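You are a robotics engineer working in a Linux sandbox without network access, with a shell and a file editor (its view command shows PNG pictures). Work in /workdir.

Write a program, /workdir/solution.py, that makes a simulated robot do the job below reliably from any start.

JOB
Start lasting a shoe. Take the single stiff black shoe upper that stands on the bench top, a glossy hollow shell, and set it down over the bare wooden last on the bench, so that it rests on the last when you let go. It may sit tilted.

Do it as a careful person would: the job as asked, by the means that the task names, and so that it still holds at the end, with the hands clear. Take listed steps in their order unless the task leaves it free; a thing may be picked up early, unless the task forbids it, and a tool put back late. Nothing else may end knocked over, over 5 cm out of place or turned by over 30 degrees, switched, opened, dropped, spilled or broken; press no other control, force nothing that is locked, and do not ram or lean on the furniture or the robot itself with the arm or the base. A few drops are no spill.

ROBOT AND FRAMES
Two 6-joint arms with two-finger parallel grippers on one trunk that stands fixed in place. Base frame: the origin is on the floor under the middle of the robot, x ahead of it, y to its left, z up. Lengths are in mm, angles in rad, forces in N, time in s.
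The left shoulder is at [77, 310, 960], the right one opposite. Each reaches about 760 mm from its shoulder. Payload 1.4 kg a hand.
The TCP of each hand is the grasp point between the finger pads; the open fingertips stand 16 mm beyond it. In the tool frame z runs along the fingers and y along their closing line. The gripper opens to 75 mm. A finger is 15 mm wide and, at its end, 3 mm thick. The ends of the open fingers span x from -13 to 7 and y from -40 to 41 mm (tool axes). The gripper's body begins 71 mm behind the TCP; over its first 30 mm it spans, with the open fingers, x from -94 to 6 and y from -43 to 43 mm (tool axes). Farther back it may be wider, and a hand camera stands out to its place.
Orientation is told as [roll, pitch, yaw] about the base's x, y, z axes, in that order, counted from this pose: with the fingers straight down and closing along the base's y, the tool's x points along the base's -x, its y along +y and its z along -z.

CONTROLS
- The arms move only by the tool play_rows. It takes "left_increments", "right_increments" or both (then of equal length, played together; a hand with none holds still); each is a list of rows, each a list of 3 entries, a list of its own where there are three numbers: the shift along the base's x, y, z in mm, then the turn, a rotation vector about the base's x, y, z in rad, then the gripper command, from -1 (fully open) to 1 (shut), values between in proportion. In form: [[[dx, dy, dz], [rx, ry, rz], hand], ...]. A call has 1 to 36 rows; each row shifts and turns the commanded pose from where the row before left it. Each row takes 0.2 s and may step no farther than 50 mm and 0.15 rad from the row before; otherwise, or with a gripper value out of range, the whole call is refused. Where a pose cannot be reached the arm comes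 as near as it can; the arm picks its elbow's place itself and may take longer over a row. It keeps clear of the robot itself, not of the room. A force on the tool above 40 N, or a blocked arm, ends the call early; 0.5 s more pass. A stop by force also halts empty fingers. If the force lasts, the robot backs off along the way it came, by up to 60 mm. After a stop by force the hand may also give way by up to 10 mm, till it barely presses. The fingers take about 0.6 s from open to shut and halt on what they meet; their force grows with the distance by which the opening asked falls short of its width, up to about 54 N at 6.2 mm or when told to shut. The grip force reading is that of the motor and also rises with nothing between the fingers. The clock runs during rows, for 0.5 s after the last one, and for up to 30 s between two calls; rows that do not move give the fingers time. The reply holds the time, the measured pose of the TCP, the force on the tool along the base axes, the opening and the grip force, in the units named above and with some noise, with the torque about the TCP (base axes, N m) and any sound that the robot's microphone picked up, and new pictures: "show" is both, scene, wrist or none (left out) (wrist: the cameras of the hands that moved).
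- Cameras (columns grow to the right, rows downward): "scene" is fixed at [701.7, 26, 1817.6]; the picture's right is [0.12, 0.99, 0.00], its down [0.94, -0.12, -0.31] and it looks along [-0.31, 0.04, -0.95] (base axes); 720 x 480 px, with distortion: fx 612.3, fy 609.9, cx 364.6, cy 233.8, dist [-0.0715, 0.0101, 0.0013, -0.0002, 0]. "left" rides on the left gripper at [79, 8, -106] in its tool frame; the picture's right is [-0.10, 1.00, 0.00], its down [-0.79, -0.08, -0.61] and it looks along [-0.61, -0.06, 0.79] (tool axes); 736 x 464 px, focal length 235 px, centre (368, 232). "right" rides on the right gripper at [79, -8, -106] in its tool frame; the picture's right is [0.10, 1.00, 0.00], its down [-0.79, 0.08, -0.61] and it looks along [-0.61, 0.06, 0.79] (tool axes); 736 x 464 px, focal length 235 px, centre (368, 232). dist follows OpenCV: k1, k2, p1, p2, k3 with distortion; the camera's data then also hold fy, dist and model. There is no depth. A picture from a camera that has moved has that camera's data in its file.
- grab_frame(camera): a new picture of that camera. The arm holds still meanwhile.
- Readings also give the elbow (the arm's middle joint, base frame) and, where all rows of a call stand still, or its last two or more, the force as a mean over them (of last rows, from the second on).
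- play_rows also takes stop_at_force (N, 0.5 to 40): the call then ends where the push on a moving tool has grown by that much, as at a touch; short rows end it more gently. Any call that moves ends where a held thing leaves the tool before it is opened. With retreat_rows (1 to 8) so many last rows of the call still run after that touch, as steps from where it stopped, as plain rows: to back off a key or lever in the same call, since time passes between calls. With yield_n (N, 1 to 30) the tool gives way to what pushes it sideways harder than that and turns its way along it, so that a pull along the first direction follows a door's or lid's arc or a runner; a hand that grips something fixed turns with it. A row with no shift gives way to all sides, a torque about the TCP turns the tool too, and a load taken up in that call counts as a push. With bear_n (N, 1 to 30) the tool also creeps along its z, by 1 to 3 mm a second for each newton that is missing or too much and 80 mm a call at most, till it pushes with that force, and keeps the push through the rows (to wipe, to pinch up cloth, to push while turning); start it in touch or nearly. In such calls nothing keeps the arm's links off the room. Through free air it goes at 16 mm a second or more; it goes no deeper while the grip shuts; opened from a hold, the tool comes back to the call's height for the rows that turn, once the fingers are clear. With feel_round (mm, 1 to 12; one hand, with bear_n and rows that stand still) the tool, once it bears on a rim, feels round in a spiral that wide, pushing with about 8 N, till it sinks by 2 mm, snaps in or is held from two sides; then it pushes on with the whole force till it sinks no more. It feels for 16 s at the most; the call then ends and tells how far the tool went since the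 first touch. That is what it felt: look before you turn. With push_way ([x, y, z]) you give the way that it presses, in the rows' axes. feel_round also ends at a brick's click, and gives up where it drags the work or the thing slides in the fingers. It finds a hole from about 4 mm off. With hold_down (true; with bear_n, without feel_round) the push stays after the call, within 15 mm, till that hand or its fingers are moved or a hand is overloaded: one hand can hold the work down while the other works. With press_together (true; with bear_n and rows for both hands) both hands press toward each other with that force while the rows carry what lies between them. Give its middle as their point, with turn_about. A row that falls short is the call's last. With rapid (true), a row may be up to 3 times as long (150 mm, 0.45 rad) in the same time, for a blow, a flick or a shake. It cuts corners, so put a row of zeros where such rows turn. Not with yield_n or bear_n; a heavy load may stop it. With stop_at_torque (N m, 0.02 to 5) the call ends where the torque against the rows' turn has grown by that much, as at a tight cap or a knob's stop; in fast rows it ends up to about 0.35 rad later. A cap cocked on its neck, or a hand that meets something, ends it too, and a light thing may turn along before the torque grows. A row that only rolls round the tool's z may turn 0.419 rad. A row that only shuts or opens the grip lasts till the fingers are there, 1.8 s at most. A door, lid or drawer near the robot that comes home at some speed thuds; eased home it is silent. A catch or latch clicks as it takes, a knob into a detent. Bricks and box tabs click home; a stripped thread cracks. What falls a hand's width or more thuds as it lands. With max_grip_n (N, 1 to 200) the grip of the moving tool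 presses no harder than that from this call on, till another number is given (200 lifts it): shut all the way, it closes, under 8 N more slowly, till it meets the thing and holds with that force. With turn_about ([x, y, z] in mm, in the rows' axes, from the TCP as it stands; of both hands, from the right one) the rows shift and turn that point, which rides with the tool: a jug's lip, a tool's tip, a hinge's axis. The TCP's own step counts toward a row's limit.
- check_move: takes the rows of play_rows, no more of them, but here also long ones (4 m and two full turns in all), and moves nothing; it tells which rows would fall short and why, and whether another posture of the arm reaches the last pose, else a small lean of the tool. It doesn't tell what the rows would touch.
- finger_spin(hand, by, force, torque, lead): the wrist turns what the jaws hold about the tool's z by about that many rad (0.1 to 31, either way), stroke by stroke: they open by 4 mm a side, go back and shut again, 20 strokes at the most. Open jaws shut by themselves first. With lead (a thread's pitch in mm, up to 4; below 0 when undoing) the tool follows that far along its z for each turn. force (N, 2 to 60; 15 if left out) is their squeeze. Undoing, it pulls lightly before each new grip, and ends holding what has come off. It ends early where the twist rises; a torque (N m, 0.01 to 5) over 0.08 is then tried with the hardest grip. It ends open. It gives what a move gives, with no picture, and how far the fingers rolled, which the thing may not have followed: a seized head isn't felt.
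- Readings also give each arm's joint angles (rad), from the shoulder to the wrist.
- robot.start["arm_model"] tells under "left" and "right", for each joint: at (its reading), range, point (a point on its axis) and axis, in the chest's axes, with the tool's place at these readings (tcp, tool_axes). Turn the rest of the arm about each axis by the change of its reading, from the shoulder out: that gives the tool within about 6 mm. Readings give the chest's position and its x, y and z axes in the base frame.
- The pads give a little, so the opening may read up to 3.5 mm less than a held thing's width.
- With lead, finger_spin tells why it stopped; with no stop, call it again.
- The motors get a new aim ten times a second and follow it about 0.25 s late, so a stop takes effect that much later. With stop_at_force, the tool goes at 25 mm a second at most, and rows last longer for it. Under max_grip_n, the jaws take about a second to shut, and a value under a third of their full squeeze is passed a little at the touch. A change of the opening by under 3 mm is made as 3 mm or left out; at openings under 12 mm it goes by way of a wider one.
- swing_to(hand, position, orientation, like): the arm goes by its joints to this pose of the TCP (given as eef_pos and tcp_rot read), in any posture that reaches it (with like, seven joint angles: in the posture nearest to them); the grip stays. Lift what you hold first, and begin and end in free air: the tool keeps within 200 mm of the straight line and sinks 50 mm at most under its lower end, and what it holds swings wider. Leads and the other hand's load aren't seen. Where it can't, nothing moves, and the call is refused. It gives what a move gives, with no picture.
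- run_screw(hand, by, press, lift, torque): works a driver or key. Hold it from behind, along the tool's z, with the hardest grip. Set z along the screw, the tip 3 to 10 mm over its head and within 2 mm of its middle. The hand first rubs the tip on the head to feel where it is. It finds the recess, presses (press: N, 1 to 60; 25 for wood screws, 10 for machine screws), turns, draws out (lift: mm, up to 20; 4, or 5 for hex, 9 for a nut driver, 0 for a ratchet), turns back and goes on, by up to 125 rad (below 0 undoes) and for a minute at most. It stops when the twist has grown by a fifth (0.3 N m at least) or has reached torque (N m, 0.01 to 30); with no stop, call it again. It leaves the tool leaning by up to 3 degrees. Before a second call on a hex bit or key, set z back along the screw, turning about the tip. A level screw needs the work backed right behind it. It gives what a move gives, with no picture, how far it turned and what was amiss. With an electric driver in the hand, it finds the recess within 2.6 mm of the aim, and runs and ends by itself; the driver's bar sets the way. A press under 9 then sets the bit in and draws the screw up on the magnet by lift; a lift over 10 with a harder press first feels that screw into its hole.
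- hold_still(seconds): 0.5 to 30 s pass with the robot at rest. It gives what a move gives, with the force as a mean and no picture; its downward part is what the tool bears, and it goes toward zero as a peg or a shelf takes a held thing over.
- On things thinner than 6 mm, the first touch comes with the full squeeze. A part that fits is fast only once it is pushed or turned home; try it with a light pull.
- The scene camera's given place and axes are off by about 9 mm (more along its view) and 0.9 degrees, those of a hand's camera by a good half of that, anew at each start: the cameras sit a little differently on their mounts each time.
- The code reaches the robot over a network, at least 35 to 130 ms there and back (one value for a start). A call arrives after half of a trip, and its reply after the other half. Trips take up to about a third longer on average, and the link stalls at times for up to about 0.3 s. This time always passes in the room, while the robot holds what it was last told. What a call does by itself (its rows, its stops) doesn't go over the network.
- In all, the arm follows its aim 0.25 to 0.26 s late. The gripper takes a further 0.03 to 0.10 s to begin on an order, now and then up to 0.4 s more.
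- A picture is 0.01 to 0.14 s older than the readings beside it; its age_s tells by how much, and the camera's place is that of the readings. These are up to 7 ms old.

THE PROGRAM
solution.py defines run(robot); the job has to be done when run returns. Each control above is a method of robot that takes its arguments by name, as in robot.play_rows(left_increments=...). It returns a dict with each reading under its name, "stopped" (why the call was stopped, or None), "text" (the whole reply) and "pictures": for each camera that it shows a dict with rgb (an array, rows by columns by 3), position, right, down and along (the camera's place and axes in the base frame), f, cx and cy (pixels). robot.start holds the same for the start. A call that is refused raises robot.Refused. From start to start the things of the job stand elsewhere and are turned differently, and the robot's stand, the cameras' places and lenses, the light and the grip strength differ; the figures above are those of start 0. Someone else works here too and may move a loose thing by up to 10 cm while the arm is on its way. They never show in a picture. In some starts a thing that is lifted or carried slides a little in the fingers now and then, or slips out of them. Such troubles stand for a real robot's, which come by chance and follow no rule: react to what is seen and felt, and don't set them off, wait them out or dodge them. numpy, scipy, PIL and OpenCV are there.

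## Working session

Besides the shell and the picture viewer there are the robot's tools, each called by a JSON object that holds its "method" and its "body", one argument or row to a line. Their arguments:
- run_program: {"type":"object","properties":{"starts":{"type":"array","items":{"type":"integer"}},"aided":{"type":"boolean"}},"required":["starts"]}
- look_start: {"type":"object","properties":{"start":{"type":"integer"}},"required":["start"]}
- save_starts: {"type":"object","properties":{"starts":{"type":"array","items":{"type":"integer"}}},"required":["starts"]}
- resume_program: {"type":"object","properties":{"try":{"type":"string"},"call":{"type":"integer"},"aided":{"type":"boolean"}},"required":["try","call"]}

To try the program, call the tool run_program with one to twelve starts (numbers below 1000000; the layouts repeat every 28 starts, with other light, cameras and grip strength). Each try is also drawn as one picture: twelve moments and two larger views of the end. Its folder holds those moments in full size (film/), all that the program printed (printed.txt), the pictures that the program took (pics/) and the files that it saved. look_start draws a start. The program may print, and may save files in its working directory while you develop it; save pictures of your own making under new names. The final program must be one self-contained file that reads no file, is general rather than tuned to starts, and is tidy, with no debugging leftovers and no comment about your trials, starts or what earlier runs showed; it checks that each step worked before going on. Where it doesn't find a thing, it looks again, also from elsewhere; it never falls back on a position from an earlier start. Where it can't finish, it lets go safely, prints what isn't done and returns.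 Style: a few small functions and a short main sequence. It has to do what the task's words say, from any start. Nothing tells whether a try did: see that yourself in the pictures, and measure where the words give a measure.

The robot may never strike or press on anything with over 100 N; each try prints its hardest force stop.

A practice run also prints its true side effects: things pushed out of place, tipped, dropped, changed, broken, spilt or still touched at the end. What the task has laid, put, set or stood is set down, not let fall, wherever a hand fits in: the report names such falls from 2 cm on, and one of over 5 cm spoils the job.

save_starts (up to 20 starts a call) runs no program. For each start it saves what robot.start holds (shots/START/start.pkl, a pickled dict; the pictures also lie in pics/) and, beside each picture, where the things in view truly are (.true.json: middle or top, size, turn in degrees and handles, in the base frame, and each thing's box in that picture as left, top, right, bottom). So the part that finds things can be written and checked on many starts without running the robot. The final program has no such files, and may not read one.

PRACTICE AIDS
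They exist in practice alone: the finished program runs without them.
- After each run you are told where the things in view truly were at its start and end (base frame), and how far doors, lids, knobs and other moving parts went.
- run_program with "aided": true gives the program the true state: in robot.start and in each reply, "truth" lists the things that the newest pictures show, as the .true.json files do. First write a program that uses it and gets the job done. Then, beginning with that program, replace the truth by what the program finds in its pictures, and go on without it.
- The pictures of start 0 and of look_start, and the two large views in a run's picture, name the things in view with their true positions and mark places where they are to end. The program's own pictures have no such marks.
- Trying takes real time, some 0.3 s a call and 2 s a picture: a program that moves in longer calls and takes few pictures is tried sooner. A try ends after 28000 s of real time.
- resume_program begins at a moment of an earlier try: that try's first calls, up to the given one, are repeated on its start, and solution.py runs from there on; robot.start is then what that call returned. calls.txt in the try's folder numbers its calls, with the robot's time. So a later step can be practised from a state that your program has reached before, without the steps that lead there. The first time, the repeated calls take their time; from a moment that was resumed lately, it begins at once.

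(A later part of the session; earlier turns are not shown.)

```bash
cd /workdir/dev && sed -n 420,898p main.py
```

```text
        for other in set(depths) - {name}:
            for s in (-3, 3):
                keep &= sample(depths[other], pixels + s * normal) > depth
        return middle[keep], pixels[keep], normal[keep], length[keep]

    def edges(self, cue, pixels, normal, reach):
        """How far along each normal the cue falls off, and how clearly."""
        half = max(2, reach // 5)
        steps = np.arange(-reach - half, reach + half + 1)
        line, along = pixels[:, None] + steps[:, None] * normal[:, None], (normal[:, ::-1] * (1, -1))[:, None]
        profile = np.mean([sample(cue, line + s * along, 1) for s in (-1.5, 0, 1.5)], 0)
        drop = sum(np.roll(profile, s, 1) - np.roll(profile, -s, 1) for s in range(1, half + 1))[:, half:-half] / half
        steps = steps[half:-half]
        best = np.clip(np.argmax(drop * np.exp(-0.7 * (steps / reach) ** 2), 1), 1, len(steps) - 2)
        before, peak, after = (drop[np.arange(len(best)), best + s] for s in (-1, 0, 1))
        return steps[best] + np.clip((after - before) / np.maximum(4 * peak - 2 * before - 2 * after, 1e-3), -0.5, 0.5), peak

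    def slope(self, points, normal):
        """Pixels moved along the normals for each mm that the points move."""
        local = (points - self.camera[:3, 3]) @ self.camera[:3, :3]
        scaled = normal * self.focal / local[:, 2:]
        return np.c_[scaled, -(scaled * local[:, :2]).sum(1) / local[:, 2]] @ self.camera[:3, :3].T

    def match(self, thing, reach):
        """Slide the thing's silhouette over the picture: the best score, and the thing moved on the bench to match."""
        mask = np.isfinite(self.draw(thing))[::2, ::2].astype(np.float32)
        band = cv2.dilate(mask, np.ones((9, 9))) - mask
        if mask.sum() < 30:
            return 0.0, thing
        x, y, w, h = cv2.boundingRect((mask + band).astype(np.uint8))
        score, r = 0, reach // 2
        for part, image in ((mask, self.cue[thing.name] - 0.5), (band, 0.5 - np.maximum(*self.cue.values()))):
            image = np.pad(np.where(self.blind, 0, image)[::2, ::2], r).astype(np.float32)
            score = score + cv2.matchTemplate(image[y:y + h + 2 * r, x:x + w + 2 * r], part[y:y + h, x:x + w] / part.sum(), cv2.TM_CCORR)
        _, best, _, at = cv2.minMaxLoc(score)
        middle = thing.pose[:3, 3] + (0, 0, 30)
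        pixel = self.project(middle)[0] + 2 * (np.array(at) - r)
        ray = self.camera[:3, :3] @ np.r_[(pixel - self.centre) / self.focal, 1]
        shift = self.camera[:3, 3] + ray * (middle[2] - self.camera[2, 3]) / min(ray[2], -0.05) - middle
        return best, replace(thing, pose=pose(shift * (1, 1, 0)) @ thing.pose)


# How far a thing may be off: its shift, turn and give.
STANDING = np.array([15, 15, 0.7, 0.006, 0.006, 0.15, 0.1])
LOOSE = np.array([12, 12, 12, 0.1, 0.1, 0.1, 0.1])


def variance(*spreads):
    return np.diag(np.concatenate(spreads) ** 2)


def true_mount(view, opening):
    """Where a hand's camera sits on its tool, told by the outline of the fingers before the pale wall."""
    grey = np.log(cv2.GaussianBlur(view.rgb.mean(2), (0, 0), 0.8) + 8)
    dark = np.clip((np.percentile(grey, 80) - grey) / 0.9, 0, 1)
    sides = np.array([(1, 1, 1), (1, -1, 1)])[:, None, None]
    points, ahead = (apply(view.pivot, (sides * (FINGER[:-1] + t[:, None, None] * np.diff(FINGER, axis=0) + (0, opening / 2, 0))
                                        ).reshape(-1, 3)) for t in np.linspace(0.15, 0.85, 5) + [[0], [0.01]])
    error, side = np.zeros(6), np.repeat((1, -1), len(points) // 2)[:, None]
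    for reach in (16, 16, 10, 6, 4):
        pixels = view.project(points)[0]
        run = view.project(ahead)[0] - pixels
        normal = side * run[:, ::-1] * (1, -1) / np.linalg.norm(run, axis=1, keepdims=True)
        off, clear = view.edges(dark, pixels, normal, reach)
        slope, weight = view.slope(points, normal), np.clip(clear / 0.3, 0, 1) ** 2 / (1 + (off / (0.3 * reach)) ** 2)
        error = error - np.r_[np.linalg.solve(slope.T * weight @ slope + 0.3 * np.eye(3), slope.T * weight @ off + 0.3 * error[:3]), 0, 0, 0]
        view = view.corrected(error)
    return np.linalg.inv(view.pivot) @ view.camera


@dataclass
class Fit:
    """The things and the cameras' errors that explain some views."""

    things: list
    errors: np.ndarray
    doubt: np.ndarray     # their covariance
    matched: np.ndarray   # mm of outline, by thing and view
    in_sight: np.ndarray

    def share(self, n):
        """How much of a thing's outline matches in its worst view; short stretches count for little."""
        return ((self.matched[n] + 100) / (self.in_sight[n] + 100)).min()

    def or_better(self, other, n):
        return other if other.matched[n].sum() > self.matched[n].sum() + 40 else self


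def fit(views, things, doubt, reaches=(20, 20, 14, 10, 7, 5, 4, 4)):
    """Fit the things, and the cameras' errors, to the edges in the views; doubt is their covariance beforehand."""
    guesses, split = things, 7 * len(things)
    prior = np.linalg.inv(doubt)
    total, support = np.zeros(len(prior)), np.zeros((2, len(things), len(views)))
    errors = first = np.array([view.error for view in views])
    for reach in reaches:
        matrix, vector = prior, -prior @ total
        for v, view in enumerate(views):
            view = view.corrected(errors[v])
            depths = {thing.name: view.draw(thing) for thing in things}
            for n, thing in enumerate(things):
                points, pixels, normal, length = view.outline(thing, depths)
                per_mm = view.focal[0] / view.project(points)[1]
                grain = np.maximum(0.8 * per_mm, 1)  # pixels to a step of the search: close edges are sought farther
                off, clear = view.edges(view.cue[thing.name], pixels, normal * grain[:, None], reach)
                slope, noise = view.slope(points, normal / grain[:, None]), np.hypot(1, per_mm) / grain
                weight = np.clip(clear / 0.3, 0, 1) ** 2 * length / grain / 20 / noise**2 / (1 + (off / (0.3 * reach)) ** 2)
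                rows = np.zeros((len(points), len(prior)))
                rows[:, 7 * n:7 * n + 7] = np.c_[slope, np.cross(points - thing.pose[:3, 3], slope),
                                                 (slope * thing.flattening(points)).sum(1) / (1 - thing.give)]
                rows[:, split + 6 * v:split + 6 * v + 6] = -np.c_[slope, np.cross(points - view.pivot[:3, 3], slope)]
                matrix, vector = matrix + rows.T @ (rows * weight[:, None]), vector + rows.T @ (weight * off)
                support[:, n, v] = (length / per_mm)[(np.abs(off) < 1.8 * noise) & (clear > 0.15)].sum(), (length / per_mm).sum()
        total += np.linalg.solve(matrix, vector)
        things = [replace(thing, pose=nudge(thing.pose, step[:6]), give=np.clip(thing.give + step[6], 0, 0.6))
                  for thing, step in zip(guesses, total[:split].reshape(-1, 7))]
        errors = first + total[split:].reshape(-1, 6)
    return Fit(things, errors, np.linalg.inv(matrix), *support)


def search(views, name):
    """Seek a thing standing anywhere on the bench, in one view after the other; None if it is in none."""
    for view in views:
        xs, pitch = ((520,), 180) if view.name == "scene" else (range(400, 700, 70), 70)
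        reach = 2 * int(0.36 * pitch * view.focal[0] / (view.camera[2, 3] - BENCH))
        guesses = level(*box(xs, range(-450, 451, pitch), np.arange(24) * np.pi / 12).T)
        tried, best = [], (0, None)
        for _, thing in sorted((view.match(Thing(name, T), reach) for T in guesses), key=lambda match: -match[0]):
            if len(tried) < 6 and all(size(between(thing.pose, T)) > 60 for T in tried):
                tried.append(thing.pose)
                found = fit([view], [thing], variance(STANDING, view.spread), (10, 7, 5, 4, 4))
                matched, in_sight = found.matched.sum(), found.in_sight.sum()
                score = view.corrected(found.errors[0]).match(found.things[0], 2)[0] + matched / (in_sight + 100)
                if matched > max(250, 0.68 * in_sight) and score > best[0]:
                    best = score, found.things[0]
        if best[1]:
            return best[1]


def at_rest(T):
    """The loose upper at about this pose: flat on the bench if it is that low."""
    return Thing("upper", below(T) if height(T) < 6 else T)


def leanings(T):
    """The ways in which the upper may lie on the last or lean against it, over the place and heading of T."""
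    for pitch, roll in product((0.22, -0.15), (0, 0.65, -0.4)):
        turn = Rotation.from_euler("xyz", (roll, pitch, 0)).as_matrix()
        yield Thing("upper", below(T) @ pose((50 * pitch, -25 * roll, 24 + 70 * pitch + 9 * abs(roll)), turn))


# ---------------------------------------------------------------- what is known

class Cell:
    """The arms, the cameras and what they have shown of the bench."""

    def __init__(self, robot):
        self.robot, self.arms = robot, {name: Arm(robot, name) for name in SIDE}
        self.told = {"scene": np.eye(4)} | {name: np.linalg.inv(arm.read()) @ camera_pose(robot.start["pictures"][name])
                                            for name, arm in self.arms.items()}
        self.mounts = dict(self.told)  # each camera's pose on its pivot, as told and as found
        self.errors = {"scene": np.zeros(6)} | {name: arm.error for name, arm in self.arms.items()}
        self.wood = {}  # the bench's colour in each camera, as seen at the latest survey
        self.upper = self.last = None
        self.pivots = self.doubt = None  # at the latest fit: the cameras' pivots, the covariance of the last and the errors
        self.misses = 0  # surveys that have failed in a row
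        self.trim = 0.0  # mm by which the seat is moved across the last, away from where the upper has rolled off
        self.tried = np.zeros(2 * len(PINCHES))  # by arm and pinch: grows with use, so that a second try goes another way

    def view(self, name):
        picture = self.robot.grab_frame(camera=name)["pictures"][name]
        pivot = camera_pose(picture) @ np.linalg.inv(self.told[name])
        view = View(name, picture, pivot, self.mounts[name], self.errors[name].copy(), self.arms.values(), self.wood.get(name))
        self.wood[name] = view.wood
        return view

    def views(self):
        return [self.view(name) for name in self.errors]

    def calibrate(self):
        for name, arm in self.arms.items():
            arm.swing(arm.UPRIGHT)
            self.mounts[name] = true_mount(self.view(name), arm.opening())

    def follow(self, views, guesses):
        """Fit the upper from the first guess that matches well, and the last, which is sought anew if it has been moved."""
        drift = [view.spread * min(0.02 + size(between(pivot, view.pivot)) / 300, 0.6) for view, pivot in zip(views, self.pivots)]
        doubt, best = self.doubt + variance(0.03 * STANDING, *drift), None

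        def fitted(upper, last=None):
            spread = variance(STANDING if upper.grip is None and height(upper.pose) < 3 else LOOSE)
            rest = block_diag(variance(STANDING), doubt[7:, 7:]) if last else doubt
            return fit(views, [upper, last or self.last], block_diag(spread, rest))

        for upper in guesses:
            best = best.or_better(fitted(upper), 0) if best else fitted(upper)
            if best.share(0) > 0.8:
                break
        if best and best.share(1) < 0.8:
            best = best.or_better(fitted(best.things[0], self.last), 1)
        if best and best.share(1) < 0.55:
            best = best.or_better(fitted(best.things[0], search(views, "last") or self.last), 1)
        if not best or best.share(0) < 0.6 or best.matched[0].sum() < 300:
            raise Setback("the upper was not found")
        if best.share(1) < 0.4:
            raise Setback("the last was not found")
        (self.upper, self.last), self.doubt, self.pivots = best.things, best.doubt[7:, 7:], [view.pivot for view in views]
        for name, error in zip(self.errors, best.errors):
            self.errors[name][:] = error

    def whereabouts(self, views):
        """Guesses at the loose upper: where it was just seen, then wherever it shows, then on the last."""
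        if self.upper:
            yield at_rest(self.upper.pose)
        found = search(views, "upper")
        if found:
            yield found
            yield from leanings(found.pose)
        yield from leanings(self.last.pose)

    def survey(self):
        """Find both things and the free strip of the bench, with the arms out of the way; after a miss, from elsewhere."""
        afresh, aside = self.misses or not self.last, (0, 0.25, -0.25)[self.misses % 3]
        self.misses += 1
        for arm in self.arms.values():
            arm.swing(arm.REST + (aside, 0, 0, 0, 0, 0))
        for error in self.errors.values() if afresh else ():
            error[:] = 0
        self.wood.clear()
        views = self.views()
        if afresh:
            self.pivots, self.doubt = [view.pivot for view in views], variance(STANDING, *(view.spread for view in views))
            self.last = search(views, "last") or self.last
        if not self.last:
            raise Setback("the last was not found")
        self.follow(views, self.whereabouts(views))
        self.map_bench(views[0].corrected(self.errors["scene"]))
        self.misses = 0

    def map_bench(self, view):
        """Mark where the bench is free, and the near and far edge of the free strip."""
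        covered = np.isfinite(view.draw(self.upper)) | np.isfinite(view.draw(self.last))
        self.overview, self.free = view, view.bare | cv2.dilate(covered.astype(np.uint8), np.ones((21, 21)))
        xs = np.arange(250, 900, 5)
        pixels = view.project(box(xs, range(-330, 331, 5), (BENCH,)).reshape(len(xs), -1, 3))[0]
        seen = view.sees(pixels)
        taken = xs[(sample(self.free, pixels) & seen).sum(1) <= 0.85 * seen.sum(1)]
        middle = (self.upper.pose[0, 3] + self.last.pose[0, 3]) / 2
        self.near, self.far = taken[taken < middle].max(initial=xs[0]), taken[taken > middle].min(initial=xs[-1])

    def headroom(self, points, over_last=True):
        """How far each set of points is above the height that is safe over the last and the back row."""
        safe = BACK_ROW - 4 * np.maximum(self.far - 10 - points[..., 0], 0)
        if over_last:
            x, y, _ = np.moveaxis(apply(np.linalg.inv(self.last.pose), points), -1, 0)
            gap = np.hypot(np.maximum(np.abs(x) - 80, 0), y) - 45
            safe = np.maximum(safe, 98 - 3 * np.maximum(gap - 35, 0))
        return (points[..., 2] - BENCH - np.maximum(safe, 0)).min(-1)


# ---------------------------------------------------------------- planning

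def ease(cell, T):
    """For one or many poses of the upper, by arm and pinch: the least margin, of joints or room, in taking it there."""
    tools, single = T[..., None, :, :] @ PINCHES, T.ndim == 2
    hands = apply(tools, HAND)
    free = (cell.headroom(hands, not single) > -15) & (hands[..., 2].min(-1) > BENCH + 8) & (np.abs(hands[..., 1]).max(-1) < 620)
    gap = np.where(free, np.minimum(PINCH_ROOM, room(cell.last, tools) if single else 15), 0)
    over = raised(below(T), np.maximum(-cell.headroom(apply(below(T), np.r_[RIM, 0.6 * RIM])), LOW))
    steps = (tools, 0), (tools @ STAND_OFF, 0.03), (over[..., None, :, :] @ PINCHES, 0), (tools @ LOOK_OFF, 0.3)
    return np.concatenate([np.min([(gap - 4) / 25] + [arm.solve(step)[1] + spare for step, spare in steps], 0)
                           for arm in cell.arms.values()], -1)


def free_spots(cell):
    """Poses at which the upper may stand on the bench."""
    x, y, yaw = np.meshgrid(cell.near + np.array([100, 130, 160]), range(-400, 401, 40), np.arange(24) * np.pi / 12)
    spots = level(x.ravel(), y.ravel(), yaw.ravel())
    pixels = cell.overview.project(apply(spots, np.r_[RIM * (1, 1.1, 0), RIM * (0.6, 0.6, 0)]))[0]
    free = (sample(cell.free, pixels) & cell.overview.sees(pixels)).all(-1)
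    return spots[free & (cell.headroom(apply(spots, np.r_[RIM, 0.6 * RIM])) > -30)]


def route(cell, arm, load, start, goal):
    """The upper's way from over start to over goal, level and as low as is safe, and its least joint margin."""
    t = np.linspace(0, 1, 25)
    short = (heading(goal) - heading(start) + np.pi) % (2 * np.pi) - np.pi
    turn, bow, timing = box((short, short - np.copysign(2 * np.pi, short)), (0, -35, 35), (1, 0.45, 2.2)).T[..., None]
    x, y = start[:2, 3, None] + t * (goal - start)[:2, 3, None]
    x = x + bow * np.sin(np.pi * t)
    ways = level(x, y, heading(start) + turn * t**timing)
    lift = np.maximum(-cell.headroom(apply(ways, np.r_[RIM, 0.6 * RIM, apply(load, HAND)])), LOW)
    ways = raised(ways, (lift[:, None] - 14 * np.abs(t[:, None] - t) / t[1]).max(-1))
    margins = arm.solve(ways @ load)[1].min(-1)
    best = np.argmax(np.minimum(margins, 0.2) - 0.01 * np.abs(turn[:, 0]) - 0.001 * (ways[..., 2, 3] - BENCH).mean(-1)
                     - 0.005 * np.maximum(cell.near + 80 - x, 0).max(-1))
    return ways[best], margins[best]


def plan(cell):
    """The next move, if any is within reach: the arm, its pinch, and the spot on the bench, or None for the last."""
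    upper, seat = cell.upper.pose, cell.last.pose @ SEAT
    spots = np.reshape([spot for spot in free_spots(cell) if size(between(upper, spot)) > 50], (-1, 4, 4))
    here, there, elsewhere = ease(cell, upper), ease(cell, seat), ease(cell, spots)
    there = np.where(there > 0.04, 0.04 + (there - 0.04) / (1 + 200 * np.tile(PINCH_GIVE, 2) ** 2), there)
    options = [(margin, cell.tried[k], k, None) for k, margin in enumerate(np.minimum(here, there)) if margin > 0.04]
    for moves in (1, 2, 3):
        onward = np.minimum(elsewhere, np.minimum(elsewhere, there).max(1, initial=-1)[:, None])
        there, margins = onward.max(0, initial=-1), np.minimum(here, onward)
        options += [(margins[n, k], cell.tried[k] + 0.11 * moves + abs(spots[n, 1, 3]) / 10000, k, spots[n])
                    for n, k in np.argwhere(margins > 0.04)]

    def worth(margin, cost, *_):
        return min(margin, 0.28) + 0.02 * margin - cost

    best, move = -np.inf, None
    for margin, cost, k, spot in sorted(options, key=lambda option: -worth(*option))[:300]:
        if worth(margin, cost) <= best:
            break
        arm, load = list(cell.arms.values())[k // len(PINCHES)], PINCHES[k % len(PINCHES)]
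        on_the_way = route(cell, arm, load, upper, seat if spot is None else spot)[1]
        if on_the_way > 0.02 and worth(min(margin, on_the_way + 0.05), cost) > best:
            best, move = worth(min(margin, on_the_way + 0.05), cost), (arm, load, spot)
    if move:
        cell.tried += [0.05 * (arm is move[0] and size(between(load, move[1])) < 30) for arm in cell.arms.values() for load in PINCHES]
    return move


# ---------------------------------------------------------------- handling

def goal_of(cell, spot):
    return cell.last.pose @ pose((0, cell.trim, 0)) @ SEAT if spot is None else spot


def look_at_load(cell, arm):
    """Find the held upper, which may have slid round in the fingers, and the last anew."""
    if not arm.holds():
        raise Setback("the upper is not between the fingers")
    grip = pose(cell.upper.grip[:3, 3], arm.load[:3, :3])
    cell.follow(cell.views(), [Thing("upper", arm.tool() @ pose(turn=(0, turn, 0)) @ np.linalg.inv(arm.load), grip, give)
                               for turn in (0, 0.3, -0.3) for give in (cell.upper.give, 0.3)])
    arm.load = np.linalg.inv(cell.upper.pose) @ arm.tool()


def pick(cell, arm, load):
    """Come up to the upper, looking on the way, pinch its wall and lift it."""
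    arm.jaws(JAWS_APART)
    arm.swing(arm.solve(raised(cell.upper.pose @ load @ LOOK_OFF, 50))[0])
    arm.load = load
    for back in (LOOK_OFF, STAND_OFF):
        arm.move([cell.upper.pose @ load @ back])
        cell.follow(cell.views(), [at_rest(cell.upper.pose)])
    arm.creep(cell.upper.pose @ load @ STAND_OFF)
    arm.creep(cell.upper.pose @ load)
    arm.jaws(1)
    cell.upper = replace(cell.upper, grip=load, give=0.05)
    arm.move([raised(arm.tool(), LOW)], 8)
    look_at_load(cell, arm)


def carry(cell, arm, spot):
    """Take the upper over its goal, leg by leg; a new way is chosen if the last or the upper has shifted."""
    for _ in range(4):
        last, load = cell.last.pose, arm.load
        way, margin = route(cell, arm, load, cell.upper.pose, goal_of(cell, spot))
        if margin < -0.07 or arm.solve(goal_of(cell, spot) @ load)[1] < 0:
            break
        for leg in np.array_split(way, 1 + size(between(way[0], way[-1])) // 200):
            arm.move(leg @ load, 18)
            look_at_load(cell, arm)
            if max(size(between(last, cell.last.pose)), size(between(load, arm.load))) > 20:
                break
        else:
            return
    raise Setback("the goal is out of reach with this pinch")


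def set_down(cell, arm, spot):
    """Lower the upper until it sits at its goal; if it comes down askew, lift it a little and lower it again."""
    if spot is not None and cell.headroom(apply(spot, RIM)) < -45:
        raise Setback("the last is in the way")
    for above in (35, 10)[spot is not None:]:
        arm.creep(raised(goal_of(cell, spot), above) @ arm.load)
        look_at_load(cell, arm)
    for leeway in (1, 1.1, 1.3, 1.6, 2):
        for above in (10, 8, 3, 0):
            arm.move([raised(goal_of(cell, spot), above) @ arm.load], 4)
        look_at_load(cell, arm)
        miss = between(np.eye(4), np.linalg.inv(goal_of(cell, spot)) @ cell.upper.pose)
        if (np.abs(miss) < leeway * SET_WITHIN).all():
            return
    if size(miss) > 25:
        raise Setback("the upper does not come down where it should")


def caught(cell, arm):
    """Look how the upper has settled: may its wall still be between the open fingers?"""
    try:
        cell.follow(cell.views(), [at_rest(cell.upper.pose), *leanings(cell.last.pose)])
    except Setback:
        return True
    gap = apply(np.linalg.inv(cell.upper.pose) @ arm.tool(), box((0,), range(-35, 36, 7), range(-12, 17, 7)))
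    return SKIN["upper"].query(gap)[0].min() < 8


def let_go(cell, arm):
    """Open the outer finger wide, so that the wall cannot jam; slide the inner one out the way the wall lies, then lift."""
    outward = np.sign(arm.load[2, 1])
    if arm.grip > -1:
        arm.jaws(JAWS_APART)
        tool = arm.tool()
        for arm.grip in np.linspace(JAWS_APART, -1, 5)[1:]:
            arm.move([tool @ pose((0, outward * 18.75 * (JAWS_APART - arm.grip), 0))], 5)
    for beyond in (25, 30, 36, 42):
        if not caught(cell, arm):
            break
        tip, stations = apply(arm.tool(), np.array([0, -25 * outward, 16])), np.arange(160) / 10
        station = stations[np.argmin(np.linalg.norm(apply(cell.upper.pose, TOP_RIM(stations)) - tip, axis=1))]
        arm.creep(pose(apply(cell.upper.pose @ pinch(station, 0, 1), np.array([0, 0, -beyond])) - tip) @ arm.tool())
    arm.move([raised(arm.tool(), 70)])
    arm.load = None


def put_back(cell, arm):
    """Stand the held upper on a near spot that is free and within reach, or else right below."""
    here = arm.tool() @ np.linalg.inv(arm.load)
    spots = sorted((spot for spot in free_spots(cell) if arm.solve(spot @ arm.load)[1] > 0.04),
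                   key=lambda spot: size(between(here, spot)))[:40]
    routes = [(*route(cell, arm, arm.load, here, spot), spot) for spot in spots]
    if routes:
        way, _, spot = max(routes, key=lambda option: round(min(option[1], 0), 2))
        arm.move(way @ arm.load, 18)
    else:
        spot = cell.last.pose @ SEAT if cell.headroom(apply(below(here), RIM / 2)) < -90 else below(here)
    cell.upper = at_rest(spot)
    arm.creep(spot @ arm.load)


def clear_hands(cell):
    """After a setback: put down what is held and take the hand away."""
    for arm in cell.arms.values():
        if arm.load is not None:
            with suppress(Setback):
                if arm.holds():
                    put_back(cell, arm)
            let_go(cell, arm)


def seating(cell):
    """Whether the upper rests over the last, and whether it does so squarely and clear of the bench."""
    T = np.linalg.inv(cell.last.pose) @ cell.upper.pose
    x, y, z = apply(T, np.array([0, 0, 29]))
    over = np.hypot(x, y) < 50 and z > 35 and abs(heading(T)) < 0.6
    return over, over and abs(x) < 32 and abs(y) < 16 and z > 58 and apply(T, RIM)[:, 2].min() > 4


def move_upper(cell, arm, load, spot):
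    pick(cell, arm, load)
    carry(cell, arm, spot)
    set_down(cell, arm, spot)
    let_go(cell, arm)


def run(robot):
    cell = Cell(robot)
    cell.calibrate()
    for rounds_left in reversed(range(ROUNDS)):
        try:
            clear_hands(cell)
            cell.survey()
            over, square = seating(cell)
            cell.trim = np.clip(cell.trim - over * 1.5 * np.sign(cell.last.pose[:3, 1] @ cell.upper.pose[:3, 2]), -3, 3)
            move = None if square or rounds_left <= 3 * over else plan(cell)
            if not move:
                print("The upper rests on the last." if over else "Not done: the upper could not be set on the last.")
                return
            move_upper(cell, *move)
        except (Setback, robot.Refused) as setback:
            print("Setback:", setback)
    print("Not done: the upper was not seen resting on the last.")
```

```bash
cd /workdir/dev && cat tail.py exp.py exp_loop.py; cat brief.py rows.py
```

```text
# ======== practice logging
import sys, pickle, traceback, time, os
_N=[0]; _TRUTH={}; _LOG=[]; _CELL=[]; _FITS=[]; _KEEP=[True]
def _fmt(T):
    e=np.degrees(Rotation.from_matrix(T[:3,:3]).as_euler('xyz'))
    return '(%.0f %.0f %.0f|%.0f %.0f %.0f)'%(*T[:3,3],*e)
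def _overlay(view,things):
    im=(255*(view.rgb/255.)**0.7).astype(np.uint8)
    depths={t.name:view.draw(t) for t in things}
    for t in things:
        for p in view.outline(t,depths)[1]: cv2.circle(im,tuple(int(v) for v in np.round(p)),1,(255,0,0) if t.name=='upper' else (0,255,0),-1)
    c,_=cv2.findContours(view.blind,cv2.RETR_LIST,cv2.CHAIN_APPROX_NONE); cv2.drawContours(im,c,-1,(0,128,255),1)
    out=np.zeros((480,736,3),np.uint8); h,w=min(480,im.shape[0]),min(736,im.shape[1]); out[:h,:w]=im[:h,:w]
    return out
_fit=fit
def fit(views,things,*a):
    r=_fit(views,things,*a)
    if len(things)==2: _FITS.append((things,r))
    return r
def _true():
    if len(_TRUTH)<2: return None
    T=level(*_TRUTH['L']['centre'][:2],np.radians(_TRUTH['L']['yaw'])); c=apply(np.linalg.inv(T),np.array(_TRUTH['U']['centre'],float))
    return np.round(c).astype(int).tolist(),round((_TRUTH['U']['yaw']-_TRUTH['L']['yaw']+180)%360-180),_TRUTH['U']['tilt']
_follow=Cell.follow
def _logged(self,views,guesses):
    _FITS.clear(); t=time.process_time(); why=None
    try: _follow(self,views,guesses)
    except Setback as e: why=e
    _N[0]+=1; who='<'.join([sys._getframe(1).f_code.co_name,sys._getframe(2).f_code.co_name]); who=who.replace('_logged<','')
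    if _FITS:
        things,r=max(_FITS,key=lambda f:1e6*(f[1].things[0] is self.upper)+f[1].matched[0].sum()); U,L=r.things
        rel=np.linalg.inv(L.pose)@U.pose; c=apply(np.linalg.inv(L.pose),(lambda p:p+U.give*U.flattening(p))(apply(U.pose,np.array([0,0,29.]))))
        s='#%d/%d %s n%d %.0fs U%s g%.2f rel%s c%s d%.0f/%.0f '%(_N[0],_CALLS[0],who,len(_FITS),time.process_time()-t,_fmt(U.pose),U.give,_fmt(rel),np.round(c).astype(int).tolist(),*(size(between(a.pose,b.pose)) for a,b in zip(_FITS[0][0],r.things)))
        s+=' | '.join('%.2f '%r.share(n)+' '.join('%s%d/%d'%(v.name[0],a,b) for v,a,b in zip(views,r.matched[n],r.in_sight[n])) for n in (0,1))
        for v,e in zip(views,r.errors):
            arm=self.arms.get(v.name)
            if arm and U.grip is not None and arm.grip==1 and _CELL: s+=' hold'+_fmt(np.linalg.inv(_CELL[1])@np.linalg.inv(U.pose)@nudge(v.pivot,e))
        if _true(): s+='\n      TRUE c%s dyaw %.0f tilt %s'%_true()+' last %s %s'%(_TRUTH['L']['centre'],_TRUTH['L']['yaw'])
        print(s+(' ! %s'%why if why else ''),file=_F,flush=True)
        cv2.imwrite('o%02d.jpg'%_N[0],np.hstack([_overlay(v.corrected(e),r.things) for v,e in zip(views,r.errors)])[...,::-1])
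        _LOG.append(dict(n=_N[0],who=who,before=[vars(t) for t in things],after=[vars(t) for t in r.things],errs=r.errors,truth=dict(_TRUTH),matched=r.matched,in_sight=r.in_sight,ok=not why,tries=len(_FITS),
            views=[dict(name=v.name,png=cv2.imencode('.jpg',v.rgb,[1,96])[1],focal=v.focal,centre=v.centre,pivot=v.pivot,mount=v.mount,blind=np.packbits(v.blind),shape=v.blind.shape,error=v.error,wood=v.wood) for v in views] if _KEEP[0] or why or len(_FITS)>2 else None))
    if why: raise why
Cell.follow=_logged
_plan=plan
def plan(cell):
    _save(cell); m=_plan(cell)
    if m: _CELL[:]=cell,m[1]
    print('PLAN',m and '%s %s %s near/far %s %s'%(m[0].name,np.argmin(np.abs(PINCHES-m[1]).sum((1,2))),None if m[2] is None else _fmt(m[2]),cell.near,cell.far),file=_F,flush=True)
    return m
_CALLS=[0]; _MOVES=[]
def _save(cell):
    d=dict(cell={k:v for k,v in vars(cell).items() if k not in('robot','arms','upper','last','overview')},upper=vars(cell.upper),last=vars(cell.last),overview=vars(cell.overview) if hasattr(cell,'overview') else None,
      arms={n:{k:({a:b for a,b in v.items() if a!='pictures'} if k=='reading' else v) for k,v in vars(a).items() if k!='robot'} for n,a in cell.arms.items()},load=_CELL[1] if _CELL else None)
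    if d['overview']: d['overview']={k:v for k,v in d['overview'].items() if k not in('cue','rgb')}
    if _KEEP[0]: pickle.dump(d,open('state%d.pkl'%_CALLS[0],'wb'))
def _restore(robot,path):
    d=pickle.load(open(path,'rb')); cell=Cell.__new__(Cell); vars(cell).update(d['cell'],robot=robot,upper=Thing(**d['upper']),last=Thing(**d['last']),arms={})
    cell.overview=View.__new__(View); vars(cell.overview).update(d['overview'] or {})
    for n,v in d['arms'].items():
        a=cell.arms[n]=Arm.__new__(Arm); vars(a).update(v,robot=robot); cell.errors[n]=a.error
    _CELL[:]=cell,d['load']
    return cell
_look=look_at_load
def look_at_load(cell,*a,**k):
    r=_look(cell,*a,**k); _save(cell); return r
_print=print
def print(*a,**k):
    _print(*a,**k)
    if 'file' not in k: _print('>>',*a,file=_F,flush=True)
class _Spy:
    def __init__(s,r): s.r=r; s.start=r.start; s.Refused=r.Refused
    def __getattr__(s,n):
        def f(**k):
            out=getattr(s.r,n)(**k); _CALLS[0]+=1
            t=out.get('truth'); t=t.get('things',[]) if isinstance(t,dict) else t
            for x in t or []:
                if 'stiffened' in x['name']: _TRUTH['U']=x
                if 'flat last' in x['name']: _TRUTH['L']=x
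            if n=='play_rows':
                _MOVES.append((k,{a:b for a,b in out.items() if a not in('pictures','truth')}))
                h='left' if 'left_increments' in k else 'right'
                who=[fr.name for fr in traceback.extract_stack()[-5:-2]]
                print('   .',_CALLS[0],out['time_s'],'<'.join(who[::-1]),h[0],len(k[h+'_increments']),out[h+'_eef_pos'],'F',out[h+'_force'],'w',out[h+'_grip_width'],out[h+'_grasp_force'],out['stopped'] or '',*[l for l in out['text'].split('\n') if 'ound' in l or 'short' in l or 'reach' in l],file=_F)
            return out
        return f
_run=run
def run(robot):
    global _F
    _F=open('log.txt','w')
    try: _run(_Spy(robot))
    except Exception: _print(traceback.format_exc().strip().split('\n')[-1]); traceback.print_exc(file=_F)
    pickle.dump(_LOG,open('fits.pkl','wb')); pickle.dump(({a:b for a,b in robot.start.items() if a not in('pictures','truth')},_MOVES),open('moves.pkl','wb')); _F.close()
def _rel(cell):
    T=np.linalg.inv(cell.last.pose)@cell.upper.pose
    return np.r_[T[:3,3],Rotation.from_matrix(T[:3,:3]).as_euler('xyz',degrees=True),apply(T,RIM)[:,2].min()]
def _run(robot):
    global SEAT
    _KEEP[0]=False; SEAT=pose((13.5,5.3,45.5),(0.11,0.27,0)); S=open('stages.txt','w')
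    rng=np.random.default_rng(int(os.getcwd().split('start')[-1])); cell=Cell(robot); cell.calibrate(); cell.survey()
    while True:
        arm,load,spot=plan(cell); pick(cell,arm,load); carry(cell,arm,spot)
        if spot is None: break
        set_down(cell,arm,spot); let_go(cell,arm); cell.survey()
    side=np.sign(load[1,3])
    def note(t):
        r=_rel(cell); h=np.linalg.inv(load)@np.linalg.inv(cell.upper.pose)@arm.tool()
        return '%s w%.1f/%.0f (%.0f %.1f %.0f|%.0f %.0f) %s d%.0f'%(t,arm.opening(),arm.reading[arm.name+'_grasp_force'],*r[:5],''.join(str(_true()[0]).split()),h[2,3])
    for k in (0,-2,-4,0,2,-3,0):
        cell.trim=k*side; set_down(cell,arm,None); print('side',side,'trim',cell.trim,'g%.2f'%cell.upper.give,note('held'),file=S,flush=True); held=arm.load
        for grip,force in ((1,4),(1,1.5),(0.85,15),(0.7,15),(0.55,15),(JAWS_APART,15)):
            arm.grip=grip; arm.play([arm.command]*4,1,max_grip_n=force)
            cell.follow(cell.views(),[cell.upper if grip==1 else Thing('upper',cell.upper.pose),*leanings(cell.last.pose)])
            print('    ',note('%.2f/%.1f'%(grip,force)),file=S,flush=True)
            if abs(_rel(cell)[3]-9)>12: break
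        now=np.linalg.inv(cell.upper.pose)@arm.tool(); arm.load=pose(now[:3,3],held[:3,:3])
        if (np.linalg.inv(load)@now)[2,3]<-5:
            arm.jaws(JAWS_APART); arm.creep(cell.upper.pose@load); arm.load=load
        arm.jaws(1); cell.upper=replace(cell.upper,grip=arm.load,give=0.05); arm.move([raised(arm.tool(),30)],8); look_at_load(cell,arm)
def _rel(cell):
    T=np.linalg.inv(cell.last.pose)@cell.upper.pose
    return np.r_[T[:3,3],Rotation.from_matrix(T[:3,:3]).as_euler('xyz',degrees=True),apply(T,RIM)[:,2].min()]
_SEAT=SEAT
def _run(robot):
    global SEAT
    _KEEP[0]=False
    rng=np.random.default_rng(int(os.getcwd().split('start')[-1])); cell=Cell(robot); cell.calibrate(); rows=[]; pend=None
    for r in range(12):
        try:
            clear_hands(cell); cell.survey()
            if pend: rows.append(pend+[_rel(cell),_true(),seating(cell)]); pickle.dump(rows,open('rows.pkl','wb'))
            pend=None
            if len(rows)>=7: break
            SEAT=_SEAT
            cell.tried[:]=0.06*rng.random(len(cell.tried))
            move=plan(cell)
            if not move: break
            arm,load,spot=move
            if len(rows)%2: k=np.sign(load[1,3])*(1 if rng.random()<.3 else -1); SEAT=_SEAT@pose((0,6*k,0),(-.06*k,0,0))
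            pick(cell,arm,load); carry(cell,arm,spot); set_down(cell,arm,spot)
            if spot is None: pend=[int(np.argmin(np.abs(PINCHES-load).sum((1,2)))),cell.upper.give,_rel(cell),_true()]
            let_go(cell,arm)
        except (Setback,robot.Refused) as e: print('Setback',e,file=_F)
import sys,re,glob
d=glob.glob('/workdir/runs/*'+sys.argv[1])[-1]; L=open(d+'/log.txt').read().split('\n'); a,b=map(int,sys.argv[2:4]); n=0; moves=len(sys.argv)>4
for i,l in enumerate(L):
    if l.startswith('#'): n=int(l[1:].split('/')[0])
    if not a<=n<=b: continue
    if l.startswith('#'):
        m=re.search(r'(#\S+) (\S+) (n\d+) .*(g\S+ rel.*\)) c.* d\S+ (\S+) .*\| (\S+)',l); h=re.search(r'hold.*',l); t=re.search(r'TRUE (.*) last',L[i+1])
        print(m[1],m[2].replace('look_at_load<look_at_load','look').split('<')[0],m[3],m[4],m[5],m[6],'| T',t[1].replace('dyaw ','y').replace('tilt ','t') if t else '',h[0] if h else '')
    elif l.startswith('   .'):
        if moves or 'jaws' in l: print('    ',re.sub(r'<move_upper|<_run|<run','',l[5:150]))
    elif not l.startswith('      TRUE'): print(l[:150])
import pickle,glob,sys,numpy as np
f=lambda v:'(%3.0f %4.1f %3.0f|%3.0f %3.0f %3.0f) lo%3.0f'%tuple(v)
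for p in sorted(sum((glob.glob('/workdir/runs/%s*/rows.pkl'%a) for a in sys.argv[1:]),[])):
    print(p.split('/')[-2])
    for k,g,r,t,r2,t2,s in pickle.load(open(p,'rb')): print(' p%2d g%.2f'%(k,g),f(r),t[0],'->',f(r2),*t2,'A' if s[1] else 'over' if s[0] else 'OFF')
```

```bash
cd /workdir/runs && ls -d 027*; for d in 027*; do echo $d; grep -v '1.00/' $d/stages.txt | cut -c1-100; done | head -150
```

```text
027_start101
027_start84
027_start92
027_start96
027_start101
side 1.0 trim 0.0 g0.06 held w1.8/10 (13 5.1 44|6 15) [18,3,69] d-0
     0.85/15.0 w6.0/0 (16 4.0 45|8 16) [20,1,70] d3
     0.70/15.0 w10.9/0 (17 3.5 46|11 16) [21,-1,70] d6
     0.55/15.0 w16.9/0 (16 3.4 46|11 16) [21,-1,70] d6
     0.33/15.0 w25.0/0 (17 3.4 46|11 16) [21,-1,70] d6
side 1.0 trim -2.0 g0.05 held w1.8/33 (16 2.8 47|6 15) [17,0,72] d6
     0.85/15.0 w5.7/0 (14 5.2 44|10 13) [15,1,69] d6
     0.70/15.0 w11.7/0 (14 5.2 44|10 14) [15,1,69] d7
     0.55/15.0 w16.6/0 (13 5.2 44|10 14) [15,1,69] d7
     0.33/15.0 w25.5/0 (13 5.1 44|10 14) [15,1,69] d7
side 1.0 trim -4.0 g0.06 held w1.8/19 (15 1.6 46|6 15) [17,-1,71] d6
     0.85/15.0 w5.7/0 (13 4.2 44|12 14) [15,-2,68] d8
     0.70/15.0 w11.7/0 (12 3.8 45|12 14) [15,-2,69] d9
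     0.55/15.0 w16.6/0 (12 3.7 45|12 14) [15,-2,69] d9
     0.33/15.0 w24.7/0 (12 3.6 45|12 14) [15,-2,69] d9
side 1.0 trim 0.0 g0.07 held w1.8/19 (12 5.3 45|6 15) [15,3,70] d10
     0.85/15.0 w5.7/0 (10 10.9 41|3 12) [11,10,66] d1
     0.70/15.0 w10.9/0 (9 10.9 41|3 12) [11,10,66] d1
     0.55/15.0 w16.9/0 (9 10.9 40|3 12) [11,10,66] d1
     0.33/15.0 w24.7/0 (9 10.8 41|3 12) [11,10,66] d1
side 1.0 trim 2.0 g0.03 held w1.8/19 (14 6.6 46|7 15) [17,4,69] d0
     0.85/15.0 w5.7/0 (12 7.5 45|9 14) [15,4,69] d2
     0.70/15.0 w10.9/0 (12 7.5 45|9 14) [15,4,69] d2
     0.55/15.0 w16.9/0 (12 7.3 45|9 14) [15,4,69] d2
     0.33/15.0 w24.7/0 (11 7.3 45|9 14) [15,4,69] d2
side 1.0 trim -3.0 g0.03 held w1.8/18 (15 2.4 47|6 15) [19,-1,71] d2
     0.85/15.0 w5.7/0 (20 -0.4 46|15 15) [24,-6,69] d12
     0.70/15.0 w10.9/0 (21 -3.0 45|20 14) [25,-11,67] d17
     0.55/15.0 w16.9/0 (21 -3.9 42|25 15) [25,-14,66] d20
side 1.0 trim 0.0 g0.07 held w1.6/30 (13 6.0 45|6 15) [17,5,69] d17
     0.85/15.0 w4.9/0 (11 9.3 43|4 13) [14,9,67] d11
     0.70/15.0 w10.9/0 (12 9.0 43|4 12) [14,9,67] d11
     0.55/15.0 w16.9/0 (12 8.9 43|4 13) [14,9,67] d11
     0.33/15.0 w25.0/0 (11 9.1 43|3 13) [14,9,67] d11
027_start84
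side -1.0 trim -0.0 g0.00 held w1.7/18 (13 5.5 46|6 16) [23,4,70] d-3
     0.85/15.0 w5.9/0 (15 6.0 46|10 16) [26,2,69] d-3
     0.70/15.0 w10.8/0 (15 5.7 46|10 16) [26,2,69] d-3
     0.55/15.0 w16.9/0 (15 5.5 46|10 16) [26,2,69] d-3
     0.33/15.0 w24.9/0 (15 5.3 46|10 16) [26,2,69] d-3
side -1.0 trim 2.0 g0.00 held w1.5/26 (13 6.5 48|7 16) [23,5,71] d-2
     0.85/15.0 w5.1/0 (14 6.7 47|8 16) [24,5,69] d-2
     0.70/15.0 w11.2/0 (13 6.6 47|8 16) [24,5,69] d-2
     0.55/15.0 w17.3/0 (13 6.5 47|8 16) [24,5,69] d-2
     0.33/15.0 w25.3/0 (13 6.5 47|8 16) [24,5,69] d-2
side -1.0 trim 4.0 g0.00 held w1.7/18 (14 9.2 47|7 15) [24,7,70] d-2
     0.85/15.0 w5.9/0 (14 8.6 46|-0 16) [25,11,69] d3
     0.70/15.0 w10.8/0 (14 8.2 45|-7 16) [25,14,68] d6
side -1.0 trim -0.0 g0.00 held w1.7/34 (14 5.9 47|7 15) [23,4,70] d5
     0.85/15.0 w5.3/0 (13 5.7 47|12 16) [24,1,69] d3
     0.70/15.0 w11.4/0 (13 5.4 47|12 16) [24,1,69] d3
     0.55/15.0 w17.5/0 (13 5.5 47|12 16) [24,1,69] d3
     0.33/15.0 w25.5/0 (13 5.2 47|12 16) [24,1,69] d3
side -1.0 trim -2.0 g0.02 held w1.7/19 (13 4.7 46|7 15) [23,3,69] d4
     0.85/15.0 w5.9/0 (13 4.9 47|11 16) [24,3,69] d2
     0.70/15.0 w10.8/0 (13 5.0 47|11 15) [24,3,69] d2
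     0.55/15.0 w16.9/0 (13 4.5 47|10 16) [24,3,69] d2
     0.33/15.0 w24.9/0 (12 4.7 47|11 15) [24,3,69] d2
side -1.0 trim 3.0 g0.01 held w1.7/19 (14 8.7 47|7 16) [23,9,69] d1
     0.85/15.0 w5.9/0 (14 11.1 45|-1 16) [24,14,68] d7
     0.70/15.0 w10.8/0 (14 11.0 44|-6 16) [24,16,67] d10
side -1.0 trim -0.0 g0.00 held w1.7/33 (14 3.0 51|6 16) [25,3,74] d10
     0.85/15.0 w5.3/0 (13 0.1 47|0 15) [24,3,71] d12
     0.70/15.0 w11.4/0 (15 -11.9 41|31 13) [25,-23,62] d-3
027_start92
side 1.0 trim 0.0 g0.00 held w1.6/17 (14 4.7 46|6 15) [21,3,71] d-2
     0.85/15.0 w5.9/0 (13 4.1 45|9 15) [19,1,70] d-1
     0.70/15.0 w10.8/0 (13 3.9 45|9 15) [19,1,70] d-1
     0.55/15.0 w16.7/0 (13 3.8 45|9 15) [19,1,70] d-1
     0.33/15.0 w24.8/0 (13 3.8 45|9 15) [19,1,70] d-1
side 1.0 trim -2.0 g0.01 held w1.6/17 (14 3.6 45|7 15) [21,2,71] d-1
     0.85/15.0 w5.9/0 (13 4.3 44|10 15) [19,1,70] d-1
     0.70/15.0 w10.8/0 (13 4.2 45|10 15) [19,1,70] d-1
     0.55/15.0 w16.7/0 (13 4.1 45|10 15) [19,1,70] d-0
     0.33/15.0 w24.8/0 (13 4.1 45|10 15) [19,1,70] d-0
side 1.0 trim -4.0 g0.05 held w1.6/17 (14 1.0 45|6 15) [20,-1,70] d-1
     0.85/15.0 w5.6/0 (13 6.4 43|12 14) [18,1,68] d-2
     0.70/15.0 w11.5/0 (13 6.1 43|12 14) [18,1,68] d-2
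     0.55/15.0 w16.4/0 (13 6.1 43|12 14) [18,1,68] d-2
     0.33/15.0 w25.4/0 (13 6.0 44|12 14) [18,1,68] d-1
side 1.0 trim 0.0 g0.02 held w1.9/10 (14 5.6 45|6 15) [20,3,70] d-2
     0.85/15.0 w5.9/0 (14 8.1 43|8 14) [20,5,69] d-3
     0.70/15.0 w10.8/0 (14 8.0 43|8 14) [20,5,69] d-3
     0.55/15.0 w16.7/0 (14 8.0 43|8 14) [20,5,69] d-2
     0.33/15.0 w24.8/0 (14 8.0 43|8 14) [20,5,69] d-2
side 1.0 trim 2.0 g0.01 held w1.6/17 (14 7.8 47|6 15) [20,5,72] d-3
     0.85/15.0 w5.9/0 (14 8.9 44|7 14) [20,6,69] d-4
     0.70/15.0 w10.8/0 (14 8.9 44|7 14) [20,6,69] d-4
     0.55/15.0 w16.7/0 (14 8.9 44|7 14) [20,6,69] d-4
     0.33/15.0 w24.8/0 (14 9.0 44|7 14) [20,6,69] d-4
side 1.0 trim -3.0 g0.00 held w1.6/23 (14 1.3 46|6 15) [20,-1,71] d-4
     0.85/15.0 w5.0/0 (14 1.5 46|9 15) [21,-2,70] d-2
     0.70/15.0 w10.8/0 (14 0.9 46|15 15) [21,-5,69] d2
     0.55/15.0 w17.1/0 (14 0.5 46|20 15) [21,-7,69] d5
     0.33/15.0 w24.8/0 (14 0.7 46|20 15) [21,-7,69] d6
side 1.0 trim 0.0 g0.00 held w1.6/17 (13 6.2 48|7 15) [19,4,72] d3
     0.85/15.0 w5.9/0 (12 8.0 45|9 13) [17,4,68] d-0
     0.70/15.0 w10.8/0 (12 7.6 44|7 13) [17,4,68] d-2
     0.55/15.0 w16.7/0 (12 7.5 44|7 13) [17,4,68] d-2
     0.33/15.0 w24.8/0 (12 7.3 44|7 13) [17,4,68] d-2
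027_start96
side -1.0 trim -0.0 g0.01 held w1.6/19 (13 5.6 45|7 16) [23,3,70] d-5
     0.85/15.0 w6.0/0 (15 5.1 45|11 16) [25,1,69] d-4
     0.70/15.0 w10.8/0 (15 5.1 45|11 16) [25,1,69] d-4
     0.55/15.0 w16.8/0 (15 5.0 45|10 16) [25,1,69] d-4
     0.33/15.0 w24.8/0 (15 5.1 45|11 17) [25,1,69] d-4
side -1.0 trim 2.0 g0.00 held w1.6/18 (13 7.1 47|6 15) [23,5,71] d-3
     0.85/15.0 w6.0/0 (14 7.2 45|5 16) [23,5,69] d-1
     0.70/15.0 w10.8/0 (14 7.1 45|5 16) [23,5,69] d-1
     0.55/15.0 w16.8/0 (14 7.2 46|6 16) [23,5,69] d-0
     0.33/15.0 w24.8/0 (14 7.1 46|6 16) [23,5,69] d-0
side -1.0 trim 4.0 g0.02 held w1.6/19 (15 8.0 46|7 16) [23,6,70] d-1
     0.85/15.0 w6.0/0 (16 7.0 45|6 16) [25,6,69] d2
     0.70/15.0 w10.8/0 (16 7.0 45|6 16) [25,6,69] d2
     0.55/15.0 w16.8/0 (16 7.2 45|6 17) [25,6,69] d3
     0.33/15.0 w24.8/0 (16 7.0 45|6 17) [25,6,69] d3
side -1.0 trim -0.0 g0.05 held w1.6/18 (12 6.3 45|6 16) [21,3,69] d3
     0.85/15.0 w5.6/0 (14 6.4 46|9 16) [23,3,69] d5
     0.70/15.0 w10.8/0 (14 6.5 46|9 16) [23,3,69] d5
     0.55/15.0 w16.8/0 (14 6.5 46|9 16) [23,3,69] d5
     0.33/15.0 w24.8/0 (14 6.4 46|9 16) [23,3,69] d5
side -1.0 trim -2.0 g0.16 held w1.6/18 (14 4.9 45|7 15) [23,2,69] d5
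     0.85/15.0 w5.6/1 (17 3.5 45|22 16) [27,-5,66] d3
side -1.0 trim 3.0 g0.04 held w0.8/28 (13 7.7 46|6 16) [23,5,68] d4
     0.85/15.0 w5.2/0 (13 7.4 46|4 16) [23,6,70] d6
     0.70/15.0 w11.2/0 (14 7.2 46|4 16) [23,6,70] d6
     0.55/15.0 w17.2/0 (14 7.2 46|4 16) [23,6,70] d6
     0.33/15.0 w25.2/0 (14 7.2 46|4 16) [23,6,70] d6
side -1.0 trim -0.0 g0.04 held w1.6/18 (13 5.5 46|6 15) [22,2,69] d8
     0.85/15.0 w5.6/0 (15 4.9 46|10 16) [25,0,69] d9
     0.70/15.0 w11.6/0 (15 5.1 46|10 16) [25,0,69] d9
     0.55/15.0 w16.8/0 (15 5.1 46|10 16) [25,0,69] d8
     0.33/15.0 w25.6/0 (15 5.4 46|10 16) [25,0,69] d9
```

```bash
cd /workdir/dev && grep -n "last \[" ../runs/026_start91/log.txt | awk '{print $1, $(NF-3),$(NF-2),$(NF-1),$NF}' | uniq -f1 | head -30; python3 rows.py 026_start91
```

```text
6: [528.0, -277.0, 839.0] 138.0
224: [528.0, -278.0, 839.0] 138.0
236: upper was not found
254: [501.0, -300.0, 839.0] 132.0
026_start91
 p16 g0.02 ( 16  4.0  47|  5  16  -0) lo 14 [26, 5, 69] -> ( -8  5.5  45| 12  17   5) lo  9 [28, 0, 67] 3 21 A
 p15 g0.05 ( 14 -1.9  44|  8  16   1) lo 10 [30, -4, 67] -> ( 16 -4.2  43| 19  17   1) lo  7 [30, -9, 66] 1 25 A
```

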